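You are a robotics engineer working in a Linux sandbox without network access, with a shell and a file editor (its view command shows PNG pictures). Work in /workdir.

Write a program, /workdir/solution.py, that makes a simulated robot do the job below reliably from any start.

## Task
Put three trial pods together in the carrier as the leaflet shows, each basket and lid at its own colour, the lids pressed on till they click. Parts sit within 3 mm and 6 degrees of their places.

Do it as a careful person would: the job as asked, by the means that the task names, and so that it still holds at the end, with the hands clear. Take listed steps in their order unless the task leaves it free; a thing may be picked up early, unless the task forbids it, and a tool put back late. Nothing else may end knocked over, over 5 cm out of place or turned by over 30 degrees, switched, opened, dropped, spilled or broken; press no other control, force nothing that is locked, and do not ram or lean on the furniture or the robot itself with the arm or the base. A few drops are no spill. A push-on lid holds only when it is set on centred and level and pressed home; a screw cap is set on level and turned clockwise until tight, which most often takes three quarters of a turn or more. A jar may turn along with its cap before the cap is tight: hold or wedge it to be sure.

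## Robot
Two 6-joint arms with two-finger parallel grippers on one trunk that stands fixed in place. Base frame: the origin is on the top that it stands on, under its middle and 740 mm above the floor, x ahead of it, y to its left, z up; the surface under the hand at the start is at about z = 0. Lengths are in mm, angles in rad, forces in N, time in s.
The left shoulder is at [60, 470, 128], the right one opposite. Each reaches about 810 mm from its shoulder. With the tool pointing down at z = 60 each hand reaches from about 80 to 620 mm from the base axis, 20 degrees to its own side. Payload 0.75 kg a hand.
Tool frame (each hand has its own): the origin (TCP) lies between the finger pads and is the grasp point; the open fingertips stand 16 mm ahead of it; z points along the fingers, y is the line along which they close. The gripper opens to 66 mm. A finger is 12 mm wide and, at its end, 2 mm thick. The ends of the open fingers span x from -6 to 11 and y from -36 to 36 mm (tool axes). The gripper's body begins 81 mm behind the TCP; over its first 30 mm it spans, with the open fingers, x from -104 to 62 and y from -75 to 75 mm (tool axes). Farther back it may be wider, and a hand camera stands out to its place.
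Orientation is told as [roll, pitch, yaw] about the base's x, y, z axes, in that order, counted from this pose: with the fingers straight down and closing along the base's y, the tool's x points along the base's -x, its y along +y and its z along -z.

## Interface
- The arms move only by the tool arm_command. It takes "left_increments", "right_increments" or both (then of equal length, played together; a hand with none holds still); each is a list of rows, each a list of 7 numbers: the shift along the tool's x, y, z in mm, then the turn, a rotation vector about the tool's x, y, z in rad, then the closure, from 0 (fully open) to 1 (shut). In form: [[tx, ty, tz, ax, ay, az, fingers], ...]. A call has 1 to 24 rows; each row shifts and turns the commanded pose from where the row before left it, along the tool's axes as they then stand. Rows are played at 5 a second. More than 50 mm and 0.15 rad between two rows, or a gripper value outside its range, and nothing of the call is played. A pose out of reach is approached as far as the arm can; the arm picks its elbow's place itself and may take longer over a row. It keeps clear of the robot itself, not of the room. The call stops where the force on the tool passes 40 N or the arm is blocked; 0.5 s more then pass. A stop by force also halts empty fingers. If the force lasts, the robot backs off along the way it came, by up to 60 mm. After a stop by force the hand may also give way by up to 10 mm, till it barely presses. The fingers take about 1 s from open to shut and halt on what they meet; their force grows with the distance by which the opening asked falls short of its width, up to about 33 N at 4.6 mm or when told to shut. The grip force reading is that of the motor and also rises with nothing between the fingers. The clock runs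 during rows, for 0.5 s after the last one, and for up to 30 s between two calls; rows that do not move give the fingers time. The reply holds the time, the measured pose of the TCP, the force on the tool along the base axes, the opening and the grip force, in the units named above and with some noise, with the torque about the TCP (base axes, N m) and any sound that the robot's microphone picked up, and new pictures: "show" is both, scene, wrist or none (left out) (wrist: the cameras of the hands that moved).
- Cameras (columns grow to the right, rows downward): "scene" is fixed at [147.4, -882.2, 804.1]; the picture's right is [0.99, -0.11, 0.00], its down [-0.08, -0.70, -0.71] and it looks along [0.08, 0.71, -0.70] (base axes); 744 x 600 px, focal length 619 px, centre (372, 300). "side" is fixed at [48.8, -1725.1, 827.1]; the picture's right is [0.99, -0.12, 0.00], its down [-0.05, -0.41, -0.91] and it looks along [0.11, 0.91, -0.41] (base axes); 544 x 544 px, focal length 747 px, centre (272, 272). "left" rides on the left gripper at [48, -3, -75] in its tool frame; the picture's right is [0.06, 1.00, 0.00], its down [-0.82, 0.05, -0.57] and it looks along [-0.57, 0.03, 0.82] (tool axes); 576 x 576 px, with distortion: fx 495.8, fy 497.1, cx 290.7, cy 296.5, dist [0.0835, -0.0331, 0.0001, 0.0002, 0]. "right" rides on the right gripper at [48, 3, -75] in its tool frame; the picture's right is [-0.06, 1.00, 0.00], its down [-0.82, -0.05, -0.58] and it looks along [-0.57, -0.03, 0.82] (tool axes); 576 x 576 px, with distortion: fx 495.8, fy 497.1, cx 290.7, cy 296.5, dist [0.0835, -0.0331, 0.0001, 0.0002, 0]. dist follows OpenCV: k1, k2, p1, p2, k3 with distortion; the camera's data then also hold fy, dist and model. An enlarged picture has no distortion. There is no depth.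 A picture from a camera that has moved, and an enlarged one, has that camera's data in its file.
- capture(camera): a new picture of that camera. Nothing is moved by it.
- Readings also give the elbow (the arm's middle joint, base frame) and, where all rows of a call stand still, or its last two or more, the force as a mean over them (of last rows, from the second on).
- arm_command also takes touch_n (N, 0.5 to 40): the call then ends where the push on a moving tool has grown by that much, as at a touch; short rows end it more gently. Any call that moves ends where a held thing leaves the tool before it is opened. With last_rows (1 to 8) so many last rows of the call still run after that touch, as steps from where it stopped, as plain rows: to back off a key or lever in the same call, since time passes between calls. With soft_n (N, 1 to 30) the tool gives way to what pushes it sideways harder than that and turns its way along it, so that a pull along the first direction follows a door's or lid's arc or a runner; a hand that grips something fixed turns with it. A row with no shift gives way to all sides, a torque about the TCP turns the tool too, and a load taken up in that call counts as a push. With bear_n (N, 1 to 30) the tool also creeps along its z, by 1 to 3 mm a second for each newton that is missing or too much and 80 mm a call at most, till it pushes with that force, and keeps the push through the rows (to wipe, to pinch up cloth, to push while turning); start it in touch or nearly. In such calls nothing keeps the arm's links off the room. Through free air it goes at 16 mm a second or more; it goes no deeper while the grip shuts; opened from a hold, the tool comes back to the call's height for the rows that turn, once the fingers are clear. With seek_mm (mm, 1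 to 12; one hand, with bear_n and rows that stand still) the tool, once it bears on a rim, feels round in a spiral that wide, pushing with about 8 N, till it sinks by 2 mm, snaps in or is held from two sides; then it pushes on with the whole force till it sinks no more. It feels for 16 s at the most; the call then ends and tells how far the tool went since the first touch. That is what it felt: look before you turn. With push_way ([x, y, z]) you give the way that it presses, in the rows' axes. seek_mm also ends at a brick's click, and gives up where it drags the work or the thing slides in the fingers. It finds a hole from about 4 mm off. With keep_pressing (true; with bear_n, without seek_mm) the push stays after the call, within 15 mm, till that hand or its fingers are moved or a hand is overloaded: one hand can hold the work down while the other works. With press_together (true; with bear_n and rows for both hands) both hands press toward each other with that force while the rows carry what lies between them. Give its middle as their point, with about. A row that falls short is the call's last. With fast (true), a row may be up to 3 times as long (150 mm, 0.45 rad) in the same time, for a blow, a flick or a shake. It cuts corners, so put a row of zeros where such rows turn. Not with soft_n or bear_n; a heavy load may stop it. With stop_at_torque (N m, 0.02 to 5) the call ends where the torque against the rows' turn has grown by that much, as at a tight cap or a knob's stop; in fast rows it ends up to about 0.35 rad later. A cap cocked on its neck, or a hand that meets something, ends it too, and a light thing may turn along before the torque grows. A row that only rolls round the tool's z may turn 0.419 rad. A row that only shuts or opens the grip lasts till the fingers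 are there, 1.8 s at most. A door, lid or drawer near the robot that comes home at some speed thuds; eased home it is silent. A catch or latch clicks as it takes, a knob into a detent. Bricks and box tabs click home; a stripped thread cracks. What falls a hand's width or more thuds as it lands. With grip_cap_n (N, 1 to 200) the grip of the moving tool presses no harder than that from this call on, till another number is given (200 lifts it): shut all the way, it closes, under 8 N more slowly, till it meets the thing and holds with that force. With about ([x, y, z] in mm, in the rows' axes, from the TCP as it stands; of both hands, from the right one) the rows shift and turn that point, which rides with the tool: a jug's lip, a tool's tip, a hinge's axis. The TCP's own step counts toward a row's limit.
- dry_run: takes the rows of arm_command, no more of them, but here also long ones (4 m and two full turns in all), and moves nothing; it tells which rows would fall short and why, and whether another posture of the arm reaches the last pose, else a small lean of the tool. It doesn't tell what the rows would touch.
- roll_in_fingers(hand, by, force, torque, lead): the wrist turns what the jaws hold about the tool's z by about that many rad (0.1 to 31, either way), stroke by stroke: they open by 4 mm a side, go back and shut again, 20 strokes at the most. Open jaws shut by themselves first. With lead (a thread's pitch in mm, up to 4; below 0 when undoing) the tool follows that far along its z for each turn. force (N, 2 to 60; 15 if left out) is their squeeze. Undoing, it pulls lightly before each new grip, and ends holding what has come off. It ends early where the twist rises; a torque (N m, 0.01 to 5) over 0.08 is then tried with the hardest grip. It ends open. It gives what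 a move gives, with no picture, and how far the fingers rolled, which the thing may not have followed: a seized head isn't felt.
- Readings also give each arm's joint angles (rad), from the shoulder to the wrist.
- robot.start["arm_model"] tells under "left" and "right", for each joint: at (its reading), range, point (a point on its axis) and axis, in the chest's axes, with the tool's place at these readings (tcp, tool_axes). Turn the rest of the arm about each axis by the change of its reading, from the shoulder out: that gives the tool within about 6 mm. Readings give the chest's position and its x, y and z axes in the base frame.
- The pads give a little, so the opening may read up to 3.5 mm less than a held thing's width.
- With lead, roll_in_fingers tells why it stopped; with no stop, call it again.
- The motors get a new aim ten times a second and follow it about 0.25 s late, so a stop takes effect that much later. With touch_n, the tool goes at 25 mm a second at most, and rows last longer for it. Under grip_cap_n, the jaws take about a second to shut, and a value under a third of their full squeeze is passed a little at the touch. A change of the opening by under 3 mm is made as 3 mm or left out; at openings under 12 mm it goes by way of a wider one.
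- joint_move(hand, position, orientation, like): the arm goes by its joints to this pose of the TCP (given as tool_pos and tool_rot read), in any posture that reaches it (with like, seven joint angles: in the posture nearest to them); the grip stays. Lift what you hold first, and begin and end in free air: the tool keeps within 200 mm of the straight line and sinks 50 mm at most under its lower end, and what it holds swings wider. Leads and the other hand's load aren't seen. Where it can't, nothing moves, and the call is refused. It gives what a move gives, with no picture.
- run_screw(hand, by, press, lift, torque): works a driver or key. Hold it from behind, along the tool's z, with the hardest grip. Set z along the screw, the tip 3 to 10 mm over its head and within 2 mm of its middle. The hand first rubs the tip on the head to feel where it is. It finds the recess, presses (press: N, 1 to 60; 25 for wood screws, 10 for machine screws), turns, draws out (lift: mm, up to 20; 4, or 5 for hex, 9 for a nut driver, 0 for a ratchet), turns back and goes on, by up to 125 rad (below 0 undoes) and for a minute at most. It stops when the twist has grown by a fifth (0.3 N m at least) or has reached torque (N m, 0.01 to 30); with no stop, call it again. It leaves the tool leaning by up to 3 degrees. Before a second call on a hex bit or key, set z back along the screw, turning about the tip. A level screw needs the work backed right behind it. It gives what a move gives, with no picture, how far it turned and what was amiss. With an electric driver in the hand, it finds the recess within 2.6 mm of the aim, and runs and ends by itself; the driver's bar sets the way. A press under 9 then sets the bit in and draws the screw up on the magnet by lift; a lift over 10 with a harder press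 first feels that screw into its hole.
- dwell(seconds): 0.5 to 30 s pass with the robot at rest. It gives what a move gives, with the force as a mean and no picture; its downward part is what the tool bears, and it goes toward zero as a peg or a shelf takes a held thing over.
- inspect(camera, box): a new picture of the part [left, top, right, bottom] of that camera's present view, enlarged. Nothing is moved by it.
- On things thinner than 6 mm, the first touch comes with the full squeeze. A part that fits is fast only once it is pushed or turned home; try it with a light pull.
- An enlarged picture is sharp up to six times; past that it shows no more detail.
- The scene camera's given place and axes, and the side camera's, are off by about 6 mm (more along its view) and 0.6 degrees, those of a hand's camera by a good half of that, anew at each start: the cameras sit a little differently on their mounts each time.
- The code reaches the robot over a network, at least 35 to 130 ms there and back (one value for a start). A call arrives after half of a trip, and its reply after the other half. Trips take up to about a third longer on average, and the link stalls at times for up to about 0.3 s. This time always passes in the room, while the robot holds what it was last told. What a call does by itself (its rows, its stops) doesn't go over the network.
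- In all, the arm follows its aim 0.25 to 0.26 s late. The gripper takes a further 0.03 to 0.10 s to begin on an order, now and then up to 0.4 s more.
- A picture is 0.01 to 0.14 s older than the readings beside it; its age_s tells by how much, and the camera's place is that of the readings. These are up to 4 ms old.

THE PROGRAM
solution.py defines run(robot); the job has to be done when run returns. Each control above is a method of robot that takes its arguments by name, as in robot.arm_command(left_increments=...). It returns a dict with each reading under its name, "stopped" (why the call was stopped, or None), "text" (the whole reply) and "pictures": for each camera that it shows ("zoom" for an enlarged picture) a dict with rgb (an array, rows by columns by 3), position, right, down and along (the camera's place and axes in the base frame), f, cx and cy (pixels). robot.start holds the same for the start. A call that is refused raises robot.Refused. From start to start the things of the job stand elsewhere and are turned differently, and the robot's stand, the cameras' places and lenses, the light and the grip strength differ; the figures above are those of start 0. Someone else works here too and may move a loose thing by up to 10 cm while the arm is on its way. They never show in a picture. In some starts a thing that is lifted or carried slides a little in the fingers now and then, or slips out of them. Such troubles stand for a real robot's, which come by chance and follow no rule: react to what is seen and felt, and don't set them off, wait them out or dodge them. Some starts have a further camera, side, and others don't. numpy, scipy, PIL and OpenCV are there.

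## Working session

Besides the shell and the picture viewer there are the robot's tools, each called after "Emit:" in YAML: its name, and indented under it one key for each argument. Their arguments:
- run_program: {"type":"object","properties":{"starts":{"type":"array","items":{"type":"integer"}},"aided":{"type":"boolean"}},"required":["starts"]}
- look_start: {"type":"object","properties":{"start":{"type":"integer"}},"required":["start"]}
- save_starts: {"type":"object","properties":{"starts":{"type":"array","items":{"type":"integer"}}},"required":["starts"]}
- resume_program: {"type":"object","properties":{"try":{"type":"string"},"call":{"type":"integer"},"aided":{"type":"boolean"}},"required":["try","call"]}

Start 0 reads:
clock: 0.0
left_tool_pos: [317.4, 153.4, 221.0]
left_tool_rot: [0.01, 0.01, -0.005]
left_ft_force: [-0.6, -1.2, -1.2]
left_torque: [0.03, -0.01, -0.03]
left_gripper_width: 65.9
left_gripper_force: 0.0
left_joint angles: [0.887, 0.176, 0.0, 1.368, 0.002, 1.611, 0.881]
left_elbow: [129.9, 384.2, 412.9]
right_tool_pos: [329.3, -125.1, 266.8]
right_tool_rot: [-0.014, 0.012, 0.005]
right_ft_force: [0.0, -0.5, 0.3]
right_torque: [0.04, -0.02, -0.01]
right_gripper_width: 65.9
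right_gripper_force: 0.0
right_joint angles: [0.908, 0.316, 0.0, 1.014, 0.002, 1.831, 0.902]
right_elbow: [151.7, -352.0, 395.0]
chest position: [0.1, -0.2, 128.0]
chest axes: [[1.0, -0.0002, 0.0], [0.0002, 1.0, 0.0], [0.0, 0.0, 1.0]]
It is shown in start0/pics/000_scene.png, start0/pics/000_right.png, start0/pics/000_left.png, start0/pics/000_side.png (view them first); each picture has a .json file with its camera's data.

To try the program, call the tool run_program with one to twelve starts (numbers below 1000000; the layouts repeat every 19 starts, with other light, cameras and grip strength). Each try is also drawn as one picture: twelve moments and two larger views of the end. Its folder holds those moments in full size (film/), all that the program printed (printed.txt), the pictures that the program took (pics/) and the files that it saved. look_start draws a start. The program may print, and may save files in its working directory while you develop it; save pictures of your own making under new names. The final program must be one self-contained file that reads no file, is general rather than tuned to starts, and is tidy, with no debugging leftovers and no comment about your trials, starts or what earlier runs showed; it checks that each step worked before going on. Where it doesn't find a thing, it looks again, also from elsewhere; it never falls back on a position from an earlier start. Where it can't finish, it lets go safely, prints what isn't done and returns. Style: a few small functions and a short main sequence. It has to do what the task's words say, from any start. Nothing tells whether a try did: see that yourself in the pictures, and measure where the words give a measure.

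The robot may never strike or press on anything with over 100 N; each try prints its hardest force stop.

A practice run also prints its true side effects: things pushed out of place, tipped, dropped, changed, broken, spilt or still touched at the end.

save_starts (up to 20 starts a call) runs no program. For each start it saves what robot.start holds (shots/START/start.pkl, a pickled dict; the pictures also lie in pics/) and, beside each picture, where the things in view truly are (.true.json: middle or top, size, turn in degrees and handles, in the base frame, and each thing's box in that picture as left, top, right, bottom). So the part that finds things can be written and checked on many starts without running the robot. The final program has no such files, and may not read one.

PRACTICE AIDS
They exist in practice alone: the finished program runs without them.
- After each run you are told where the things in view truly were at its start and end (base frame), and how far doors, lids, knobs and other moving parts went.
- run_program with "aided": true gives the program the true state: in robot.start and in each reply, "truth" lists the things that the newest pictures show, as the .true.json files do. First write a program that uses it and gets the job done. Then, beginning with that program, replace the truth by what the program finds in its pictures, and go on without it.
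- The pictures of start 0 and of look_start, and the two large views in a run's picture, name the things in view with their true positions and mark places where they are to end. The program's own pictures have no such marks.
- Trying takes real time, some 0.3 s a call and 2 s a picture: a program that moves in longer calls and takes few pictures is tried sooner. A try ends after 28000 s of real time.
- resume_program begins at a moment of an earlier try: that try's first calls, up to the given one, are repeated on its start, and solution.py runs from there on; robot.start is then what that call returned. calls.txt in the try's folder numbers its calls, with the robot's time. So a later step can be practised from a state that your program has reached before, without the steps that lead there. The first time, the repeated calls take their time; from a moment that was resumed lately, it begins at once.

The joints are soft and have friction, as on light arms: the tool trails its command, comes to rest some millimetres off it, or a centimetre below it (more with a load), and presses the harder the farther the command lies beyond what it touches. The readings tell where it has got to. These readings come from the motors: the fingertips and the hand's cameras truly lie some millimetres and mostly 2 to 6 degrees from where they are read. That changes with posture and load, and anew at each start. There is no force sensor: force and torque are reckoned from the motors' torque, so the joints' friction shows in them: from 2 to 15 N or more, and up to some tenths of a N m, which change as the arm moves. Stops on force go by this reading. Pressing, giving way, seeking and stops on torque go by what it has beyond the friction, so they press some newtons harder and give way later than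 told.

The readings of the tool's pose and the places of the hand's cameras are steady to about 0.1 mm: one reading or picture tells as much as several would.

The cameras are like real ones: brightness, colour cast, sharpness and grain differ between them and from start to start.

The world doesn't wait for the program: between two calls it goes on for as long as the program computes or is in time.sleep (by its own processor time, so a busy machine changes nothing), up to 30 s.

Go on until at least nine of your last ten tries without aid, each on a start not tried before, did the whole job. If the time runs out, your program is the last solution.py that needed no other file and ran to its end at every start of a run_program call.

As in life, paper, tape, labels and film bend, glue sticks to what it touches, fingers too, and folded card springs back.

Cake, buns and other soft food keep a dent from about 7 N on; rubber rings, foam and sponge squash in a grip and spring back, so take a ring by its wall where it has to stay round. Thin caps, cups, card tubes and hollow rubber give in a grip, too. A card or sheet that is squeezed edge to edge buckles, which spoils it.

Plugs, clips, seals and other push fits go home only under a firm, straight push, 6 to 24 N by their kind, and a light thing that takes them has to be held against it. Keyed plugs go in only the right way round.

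```bash
cd /workdir; ls -laR . | head -50; cat start0/pics/*.json; nproc; free -g; python3 -c "import numpy, scipy, cv2, PIL; print(numpy.__version__, scipy.__version__, cv2.__version__, PIL.__version__)"
```

```text
.:
total 16
drwxr-xr-x  4 agent agent 4096 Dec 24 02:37 .
drwxr-xr-x 22 root  root  4096 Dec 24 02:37 ..
drwxr-xr-x  2 agent agent 4096 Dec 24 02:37 pics
drwxr-xr-x  3 agent agent 4096 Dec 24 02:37 start0

./pics:
total 8
drwxr-xr-x 2 agent agent 4096 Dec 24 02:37 .
drwxr-xr-x 4 agent agent 4096 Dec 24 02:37 ..

./start0:
total 12
drwxr-xr-x 3 agent agent 4096 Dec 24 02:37 .
drwxr-xr-x 4 agent agent 4096 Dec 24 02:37 ..
drwxr-xr-x 2 agent agent 4096 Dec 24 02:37 pics

./start0/pics:
total 1868
drwxr-xr-x 2 agent agent   4096 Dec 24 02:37 .
drwxr-xr-x 3 agent agent   4096 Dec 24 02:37 ..
-rw-r--r-- 1 agent agent    273 Jan  1  1970 000_left.json
-rw-r--r-- 1 agent agent 419020 Jan  1  1970 000_left.png
-rw-r--r-- 1 agent agent    275 Jan  1  1970 000_right.json
-rw-r--r-- 1 agent agent 437511 Jan  1  1970 000_right.png
-rw-r--r-- 1 agent agent    195 Jan  1  1970 000_scene.json
-rw-r--r-- 1 agent agent 640946 Jan  1  1970 000_scene.png
-rw-r--r-- 1 agent agent    194 Jan  1  1970 000_side.json
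-rw-r--r-- 1 agent agent 383725 Jan  1  1970 000_side.png
{"position": [269.7, 148.7, 296.3], "right": [-0.0553, 0.9984, 0.0098], "down": [0.8238, 0.0401, 0.5655], "along": [0.5642, 0.0392, -0.8247], "f": 495.8, "cx": 290.7, "cy": 296.5, "fy": 497.1, "dist": [0.0835, -0.0331, 0.0001, 0.0002, 0], "model": "radial", "age_s": 0.026}{"position": [282.5, -122.1, 342.6], "right": [0.0547, 0.9984, -0.0149], "down": [0.8244, -0.0367, 0.5648], "along": [0.5634, -0.0431, -0.825], "f": 495.8, "cx": 290.7, "cy": 296.5, "fy": 497.1, "dist": [0.0835, -0.0331, 0.0001, 0.0002, 0], "model": "radial", "age_s": 0.022}{"position": [147.4, -882.2, 804.1], "right": [0.9934, -0.1146, 0.0], "down": [-0.0803, -0.6964, -0.7131], "along": [0.0817, 0.7084, -0.701], "f": 618.8, "cx": 372.0, "cy": 300.0, "age_s": 0.079}{"position": [48.8, -1725.1, 827.1], "right": [0.9932, -0.116, 0.0], "down": [-0.0476, -0.4074, -0.912], "along": [0.1058, 0.9059, -0.4101], "f": 747.3, "cx": 272.0, "cy": 272.0, "age_s": 0.075}2
               total        used        free      shared  buff/cache   available
Mem:               3           0           3           0           0           3
Swap:              0           0           0
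2.3.5 1.16.1 4.12.0 12.3.0
```

View /workdir/start0/pics/000_scene.png

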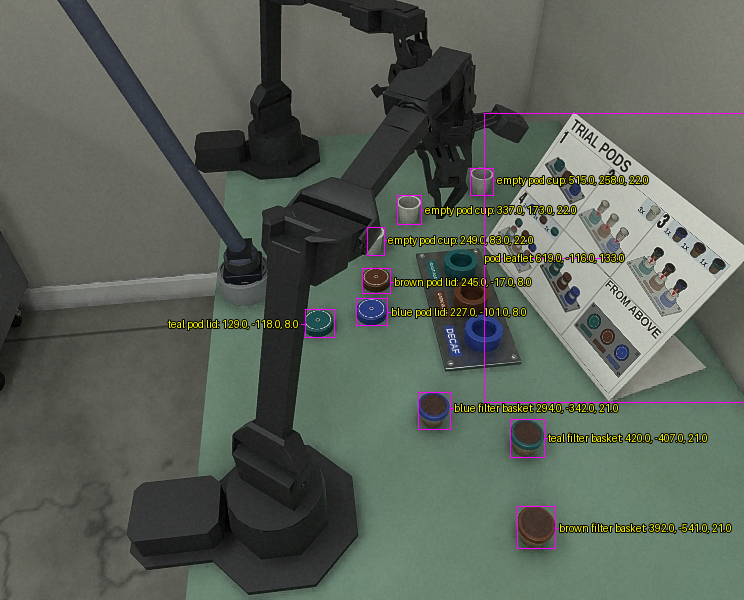

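View /workdir/start0/pics/000_right.png

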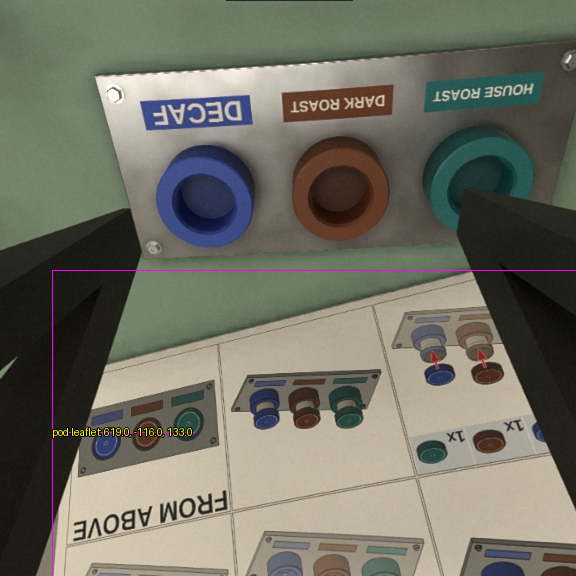

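View /workdir/start0/pics/000_left.png

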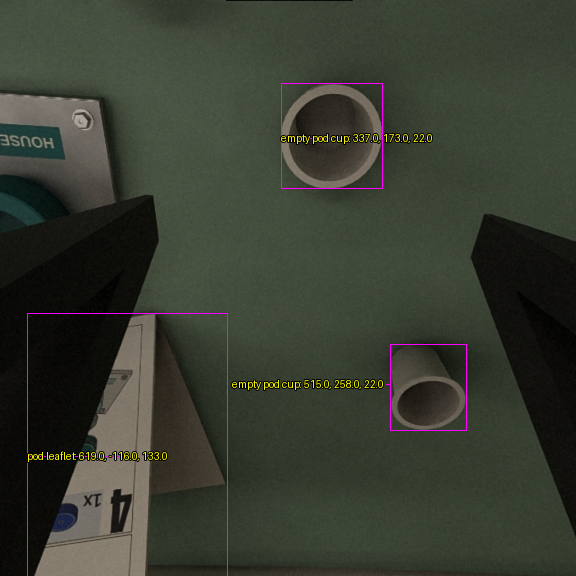

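View /workdir/start0/pics/000_side.png

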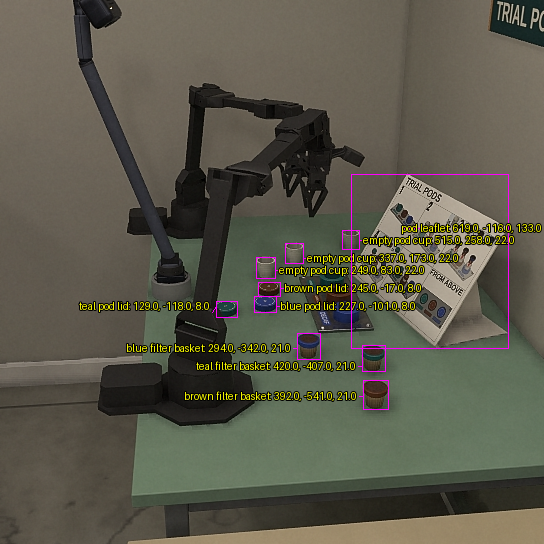

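Emit:
save_starts:
  starts: [0,1,2,3,4,5,6,7,8,9,10,11,12,13,14,15,16,17,18]

```text
shots/0: start.pkl, pics/000_scene.true.json, pics/000_right.true.json, pics/000_left.true.json, pics/000_side.true.json
shots/1: start.pkl, pics/000_scene.true.json, pics/000_right.true.json, pics/000_left.true.json, pics/000_side.true.json
shots/2: start.pkl, pics/000_scene.true.json, pics/000_right.true.json, pics/000_left.true.json, pics/000_side.true.json
shots/3: start.pkl, pics/000_scene.true.json, pics/000_right.true.json, pics/000_left.true.json, pics/000_side.true.json
shots/4: start.pkl, pics/000_scene.true.json, pics/000_right.true.json, pics/000_left.true.json, pics/000_side.true.json
shots/5: start.pkl, pics/000_scene.true.json, pics/000_right.true.json, pics/000_left.true.json, pics/000_side.true.json
shots/6: start.pkl, pics/000_scene.true.json, pics/000_right.true.json, pics/000_left.true.json, pics/000_side.true.json
shots/7: start.pkl, pics/000_scene.true.json, pics/000_right.true.json, pics/000_left.true.json, pics/000_side.true.json
shots/8: start.pkl, pics/000_scene.true.json, pics/000_right.true.json, pics/000_left.true.json, pics/000_side.true.json
shots/9: start.pkl, pics/000_scene.true.json, pics/000_right.true.json, pics/000_left.true.json, pics/000_side.true.json
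shots/10: start.pkl, pics/000_scene.true.json, pics/000_right.true.json, pics/000_left.true.json, pics/000_side.true.json
shots/11: start.pkl, pics/000_scene.true.json, pics/000_right.true.json, pics/000_left.true.json, pics/000_side.true.json
shots/12: start.pkl, pics/000_scene.true.json, pics/000_right.true.json, pics/000_left.true.json, pics/000_side.true.json
shots/13: start.pkl, pics/000_scene.true.json, pics/000_right.true.json, pics/000_left.true.json, pics/000_side.true.json
shots/14: start.pkl, pics/000_scene.true.json, pics/000_right.true.json, pics/000_left.true.json, pics/000_side.true.json
shots/15: start.pkl, pics/000_scene.true.json, pics/000_right.true.json, pics/000_left.true.json, pics/000_side.true.json
shots/16: start.pkl, pics/000_scene.true.json, pics/000_right.true.json, pics/000_left.true.json, pics/000_side.true.json
shots/17: start.pkl, pics/000_scene.true.json, pics/000_right.true.json, pics/000_left.true.json, pics/000_side.true.json
shots/18: start.pkl, pics/000_scene.true.json, pics/000_right.true.json, pics/000_left.true.json, pics/000_side.true.json
```

```bash
cd /workdir; ls shots/0 shots/0/pics; cat shots/0/pics/000_scene.true.json; echo; python3 -c "
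import pickle
s=pickle.load(open('shots/0/start.pkl','rb'))
for k,v in s.items():
    if k=='pictures':
        for c,p in v.items(): print(c,{a:(b.shape if a=='rgb' else b) for a,b in p.items()})
    else: print(k,':',v)
"
```

```text
shots/0:
pics
start.pkl

shots/0/pics:
000_left.json
000_left.png
000_left.true.json
000_right.json
000_right.png
000_right.true.json
000_scene.json
000_scene.png
000_scene.true.json
000_side.json
000_side.png
000_side.true.json
{"time_s": 0.0, "things": [{"name": "empty pod cup", "centre": [249.0, 83.0, 22.0], "size": [50.0, 50.0, 45.0], "yaw": -6.0, "tilt": 0, "foot_top_z": [0.0, 45.0], "box": [367, 227, 384, 255]}, {"name": "teal filter basket", "centre": [420.0, -407.0, 21.0], "size": [48.0, 48.0, 41.0], "yaw": 126.0, "tilt": 0, "foot_top_z": [0.0, 41.0], "box": [510, 419, 544, 457]}, {"name": "empty pod cup", "centre": [337.0, 173.0, 22.0], "size": [50.0, 50.0, 45.0], "yaw": -41.0, "tilt": 0, "foot_top_z": [0.0, 45.0], "box": [397, 195, 421, 224]}, {"name": "brown filter basket", "centre": [392.0, -541.0, 21.0], "size": [48.0, 48.0, 41.0], "yaw": -172.0, "tilt": 0, "foot_top_z": [0.0, 41.0], "box": [517, 506, 555, 548]}, {"name": "empty pod cup", "centre": [515.0, 258.0, 22.0], "size": [50.0, 50.0, 45.0], "yaw": 177.0, "tilt": 0, "foot_top_z": [0.0, 45.0], "box": [470, 168, 493, 195]}, {"name": "blue filter basket", "centre": [294.0, -342.0, 21.0], "size": [48.0, 48.0, 41.0], "yaw": 45.0, "tilt": 0, "foot_top_z": [0.0, 41.0], "box": [418, 392, 450, 429]}, {"name": "teal pod lid", "centre": [129.0, -118.0, 8.0], "size": [56.0, 56.0, 16.0], "yaw": 9.0, "tilt": 0, "foot_top_z": [0.0, 16.0], "box": [305, 309, 334, 337]}, {"name": "brown pod lid", "centre": [245.0, -17.0, 8.0], "size": [56.0, 56.0, 16.0], "yaw": 9.0, "tilt": 0, "foot_top_z":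 [0.0, 16.0], "box": [362, 268, 390, 293]}, {"name": "blue pod lid", "centre": [227.0, -101.0, 8.0], "size": [56.0, 56.0, 16.0], "yaw": 156.0, "tilt": 0, "foot_top_z": [0.0, 16.0], "box": [356, 298, 387, 325]}, {"name": "pod leaflet", "centre": [619.0, -116.0, 133.0], "size": [420.0, 193.0, 265.0], "yaw": -76.0, "tilt": 0, "foot_top_z": [0.0, 265.0], "box": [484, 113, 744, 402]}]}
stopped : None
text : clock: 0.0
left_tool_pos: [317.4, 153.4, 221.0]
left_tool_rot: [0.01, 0.01, -0.005]
left_ft_force: [-0.6, -1.2, -1.2]
left_torque: [0.03, -0.01, -0.03]
left_gripper_width: 65.9
left_gripper_force: 0.0
left_joint angles: [0.887, 0.176, 0.0, 1.368, 0.002, 1.611, 0.881]
left_elbow: [129.9, 384.2, 412.9]
right_tool_pos: [329.3, -125.1, 266.8]
right_tool_rot: [-0.014, 0.012, 0.005]
right_ft_force: [0.0, -0.5, 0.3]
right_torque: [0.04, -0.02, -0.01]
right_gripper_width: 65.9
right_gripper_force: 0.0
right_joint angles: [0.908, 0.316, 0.0, 1.014, 0.002, 1.831, 0.902]
right_elbow: [151.7, -352.0, 395.0]
chest position: [0.1, -0.2, 128.0]
chest axes: [[1.0, -0.0002, 0.0], [0.0002, 1.0, 0.0], [0.0, 0.0, 1.0]]
clock : 0.0
left_tool_pos : [317.4, 153.4, 221.0]
left_tool_rot : [0.01, 0.01, -0.005]
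left_ft_force : [-0.6, -1.2, -1.2]
left_torque : [0.03, -0.01, -0.03]
left_gripper_width : 65.9
left_gripper_force : 0.0
left_joint angles : [0.887, 0.176, 0.0, 1.368, 0.002, 1.611, 0.881]
left_elbow : [129.9, 384.2, 412.9]
right_tool_pos : [329.3, -125.1, 266.8]
right_tool_rot : [-0.014, 0.012, 0.005]
right_ft_force : [0.0, -0.5, 0.3]
right_torque : [0.04, -0.02, -0.01]
right_gripper_width : 65.9
right_gripper_force : 0.0
right_joint angles : [0.908, 0.316, 0.0, 1.014, 0.002, 1.831, 0.902]
right_elbow : [151.7, -352.0, 395.0]
chest position : [0.1, -0.2, 128.0]
chest axes : [[1.0, -0.0002, 0.0], [0.0002, 1.0, 0.0], [0.0, 0.0, 1.0]]
scene {'position': array([ 147.4, -882.2,  804.1]), 'right': array([ 0.9934, -0.1146,  0.    ]), 'down': array([-0.0803, -0.6964, -0.7131]), 'along': array([ 0.0817,  0.7084, -0.701 ]), 'f': 618.8, 'cx': 372.0, 'cy': 300.0, 'age_s': 0.079, 'rgb': (600, 744, 3)}
right {'position': array([ 282.5, -122.1,  342.6]), 'right': array([ 0.0547,  0.9984, -0.0149]), 'down': array([ 0.8244, -0.0367,  0.5648]), 'along': array([ 0.5634, -0.0431, -0.825 ]), 'f': 495.8, 'cx': 290.7, 'cy': 296.5, 'fy': 497.1, 'dist': array([ 0.0835, -0.0331,  0.0001,  0.0002,  0.    ]), 'model': 'radial', 'age_s': 0.022, 'rgb': (576, 576, 3)}
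left {'position': array([269.7, 148.7, 296.3]), 'right': array([-0.0553,  0.9984,  0.0098]), 'down': array([0.8238, 0.0401, 0.5655]), 'along': array([ 0.5642,  0.0392, -0.8247]), 'f': 495.8, 'cx': 290.7, 'cy': 296.5, 'fy': 497.1, 'dist': array([ 0.0835, -0.0331,  0.0001,  0.0002,  0.    ]), 'model': 'radial', 'age_s': 0.026, 'rgb': (576, 576, 3)}
side {'position': array([   48.8, -1725.1,   827.1]), 'right': array([ 0.9932, -0.116 ,  0.    ]), 'down': array([-0.0476, -0.4074, -0.912 ]), 'along': array([ 0.1058,  0.9059, -0.4101]), 'f': 747.3, 'cx': 272.0, 'cy': 272.0, 'age_s': 0.075, 'rgb': (544, 544, 3)}
arm_model : {'left': {'at': [0.88715, 0.17593, 0.0, 1.36886, 0.00244, 1.61181, 0.88174], 'range': [[-3.05433, 3.05433], [-1.81514, 1.22173], [0.0, 0.0], [0.03491, 3.10669], [-3.05433, 3.05433], [-1.8326, 2.19911], [-3.05433, 3.05433]], 'point': [[60.0, 470.0, -48.0], [60.0, 470.0, 0.0], [60.0, 470.0, 0.0], [130.2, 383.8, 285.0], [256.5, 228.8, 290.2], [319.6, 151.3, 292.8], [318.4, 152.4, 188.1]], 'axis': [[0.0, 0.0, -1.0], [0.7753, 0.6316, 0.0], [0.0, 0.0, 0.0], [0.7753, 0.6316, 0.0], [-0.6314, 0.7751, -0.026], [0.7754, 0.6315, -0.0024], [0.0113, -0.0101, 0.9999]], 'slides': [False, False, False, False, False, False, False], 'tcp': [317.4, 153.3, 93.1], 'tool_axes': [[-0.9999, 0.0047, 0.0106], [0.0048, 0.9999, 0.01], [-0.0105, 0.0101, -0.9999]]}, 'right': {'at': [0.90705, 0.31573, 0.0, 1.01334, 0.0014, 1.8305, 0.90181], 'range': [[-3.05433, 3.05433], [-1.81514, 1.22173], [0.0, 0.0], [0.03491, 3.10669], [-3.05433, 3.05433], [-1.8326, 2.19911], [-3.05433, 3.05433]], 'point': [[60.0, -470.0, -48.0], [60.0, -470.0, 0.0], [60.0, -470.0, 0.0], [152.3, -352.1, 266.7], [271.9, -199.1, 314.6], [331.7, -122.6, 338.6], [330.4, -124.0, 233.8]], 'axis': [[0.0, 0.0, 1.0], [-0.7877,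 0.6161, 0.0], [0.0, 0.0, 0.0], [-0.7877, 0.6161, 0.0], [0.5982, 0.7648, 0.2394], [-0.7879, 0.6158, 0.0014], [-0.0122, -0.0133, -0.9998]], 'slides': [False, False, False, False, False, False, False], 'tcp': [329.3, -125.3, 138.8], 'tool_axes': [[-0.9999, -0.0048, 0.0114], [-0.0049, 0.9999, -0.0132], [-0.0114, -0.0132, -0.9998]]}}
```

```bash
cd /workdir; mkdir -p tmp; cat > mont.py <<'E'
import sys, cv2, numpy as np
def montage(ims, cols, w=None):
    h0=max(i.shape[0] for i in ims); w0=max(i.shape[1] for i in ims)
    rows=(len(ims)+cols-1)//cols
    M=np.zeros((rows*h0,cols*w0,3),np.uint8)
    for k,i in enumerate(ims):
        r,c=divmod(k,cols); M[r*h0:r*h0+i.shape[0],c*w0:c*w0+i.shape[1]]=i
    if w: M=cv2.resize(M,(w,int(M.shape[0]*w/M.shape[1])),interpolation=cv2.INTER_AREA)
    return M
if __name__=='__main__':
    out,cols,w=sys.argv[1],int(sys.argv[2]),int(sys.argv[3])
    ims=[]
    for f in sys.argv[4:]:
        i=cv2.imread(f); cv2.putText(i,f[-30:],(5,18),0,0.6,(0,255,255),1); ims.append(i)
    cv2.imwrite(out,montage(ims,cols,w or None))
E
python3 mont.py tmp/a.png 3 2000 shots/{1,2,3,4,5,6}/pics/000_scene.png; python3 mont.py tmp/b.png 3 2000 shots/{7,8,9,10,11,12}/pics/000_scene.png;python3 mont.py tmp/c.png 3 2000 shots/{13,14,15,16,17,18}/pics/000_scene.png
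```

```text
(no output)
```

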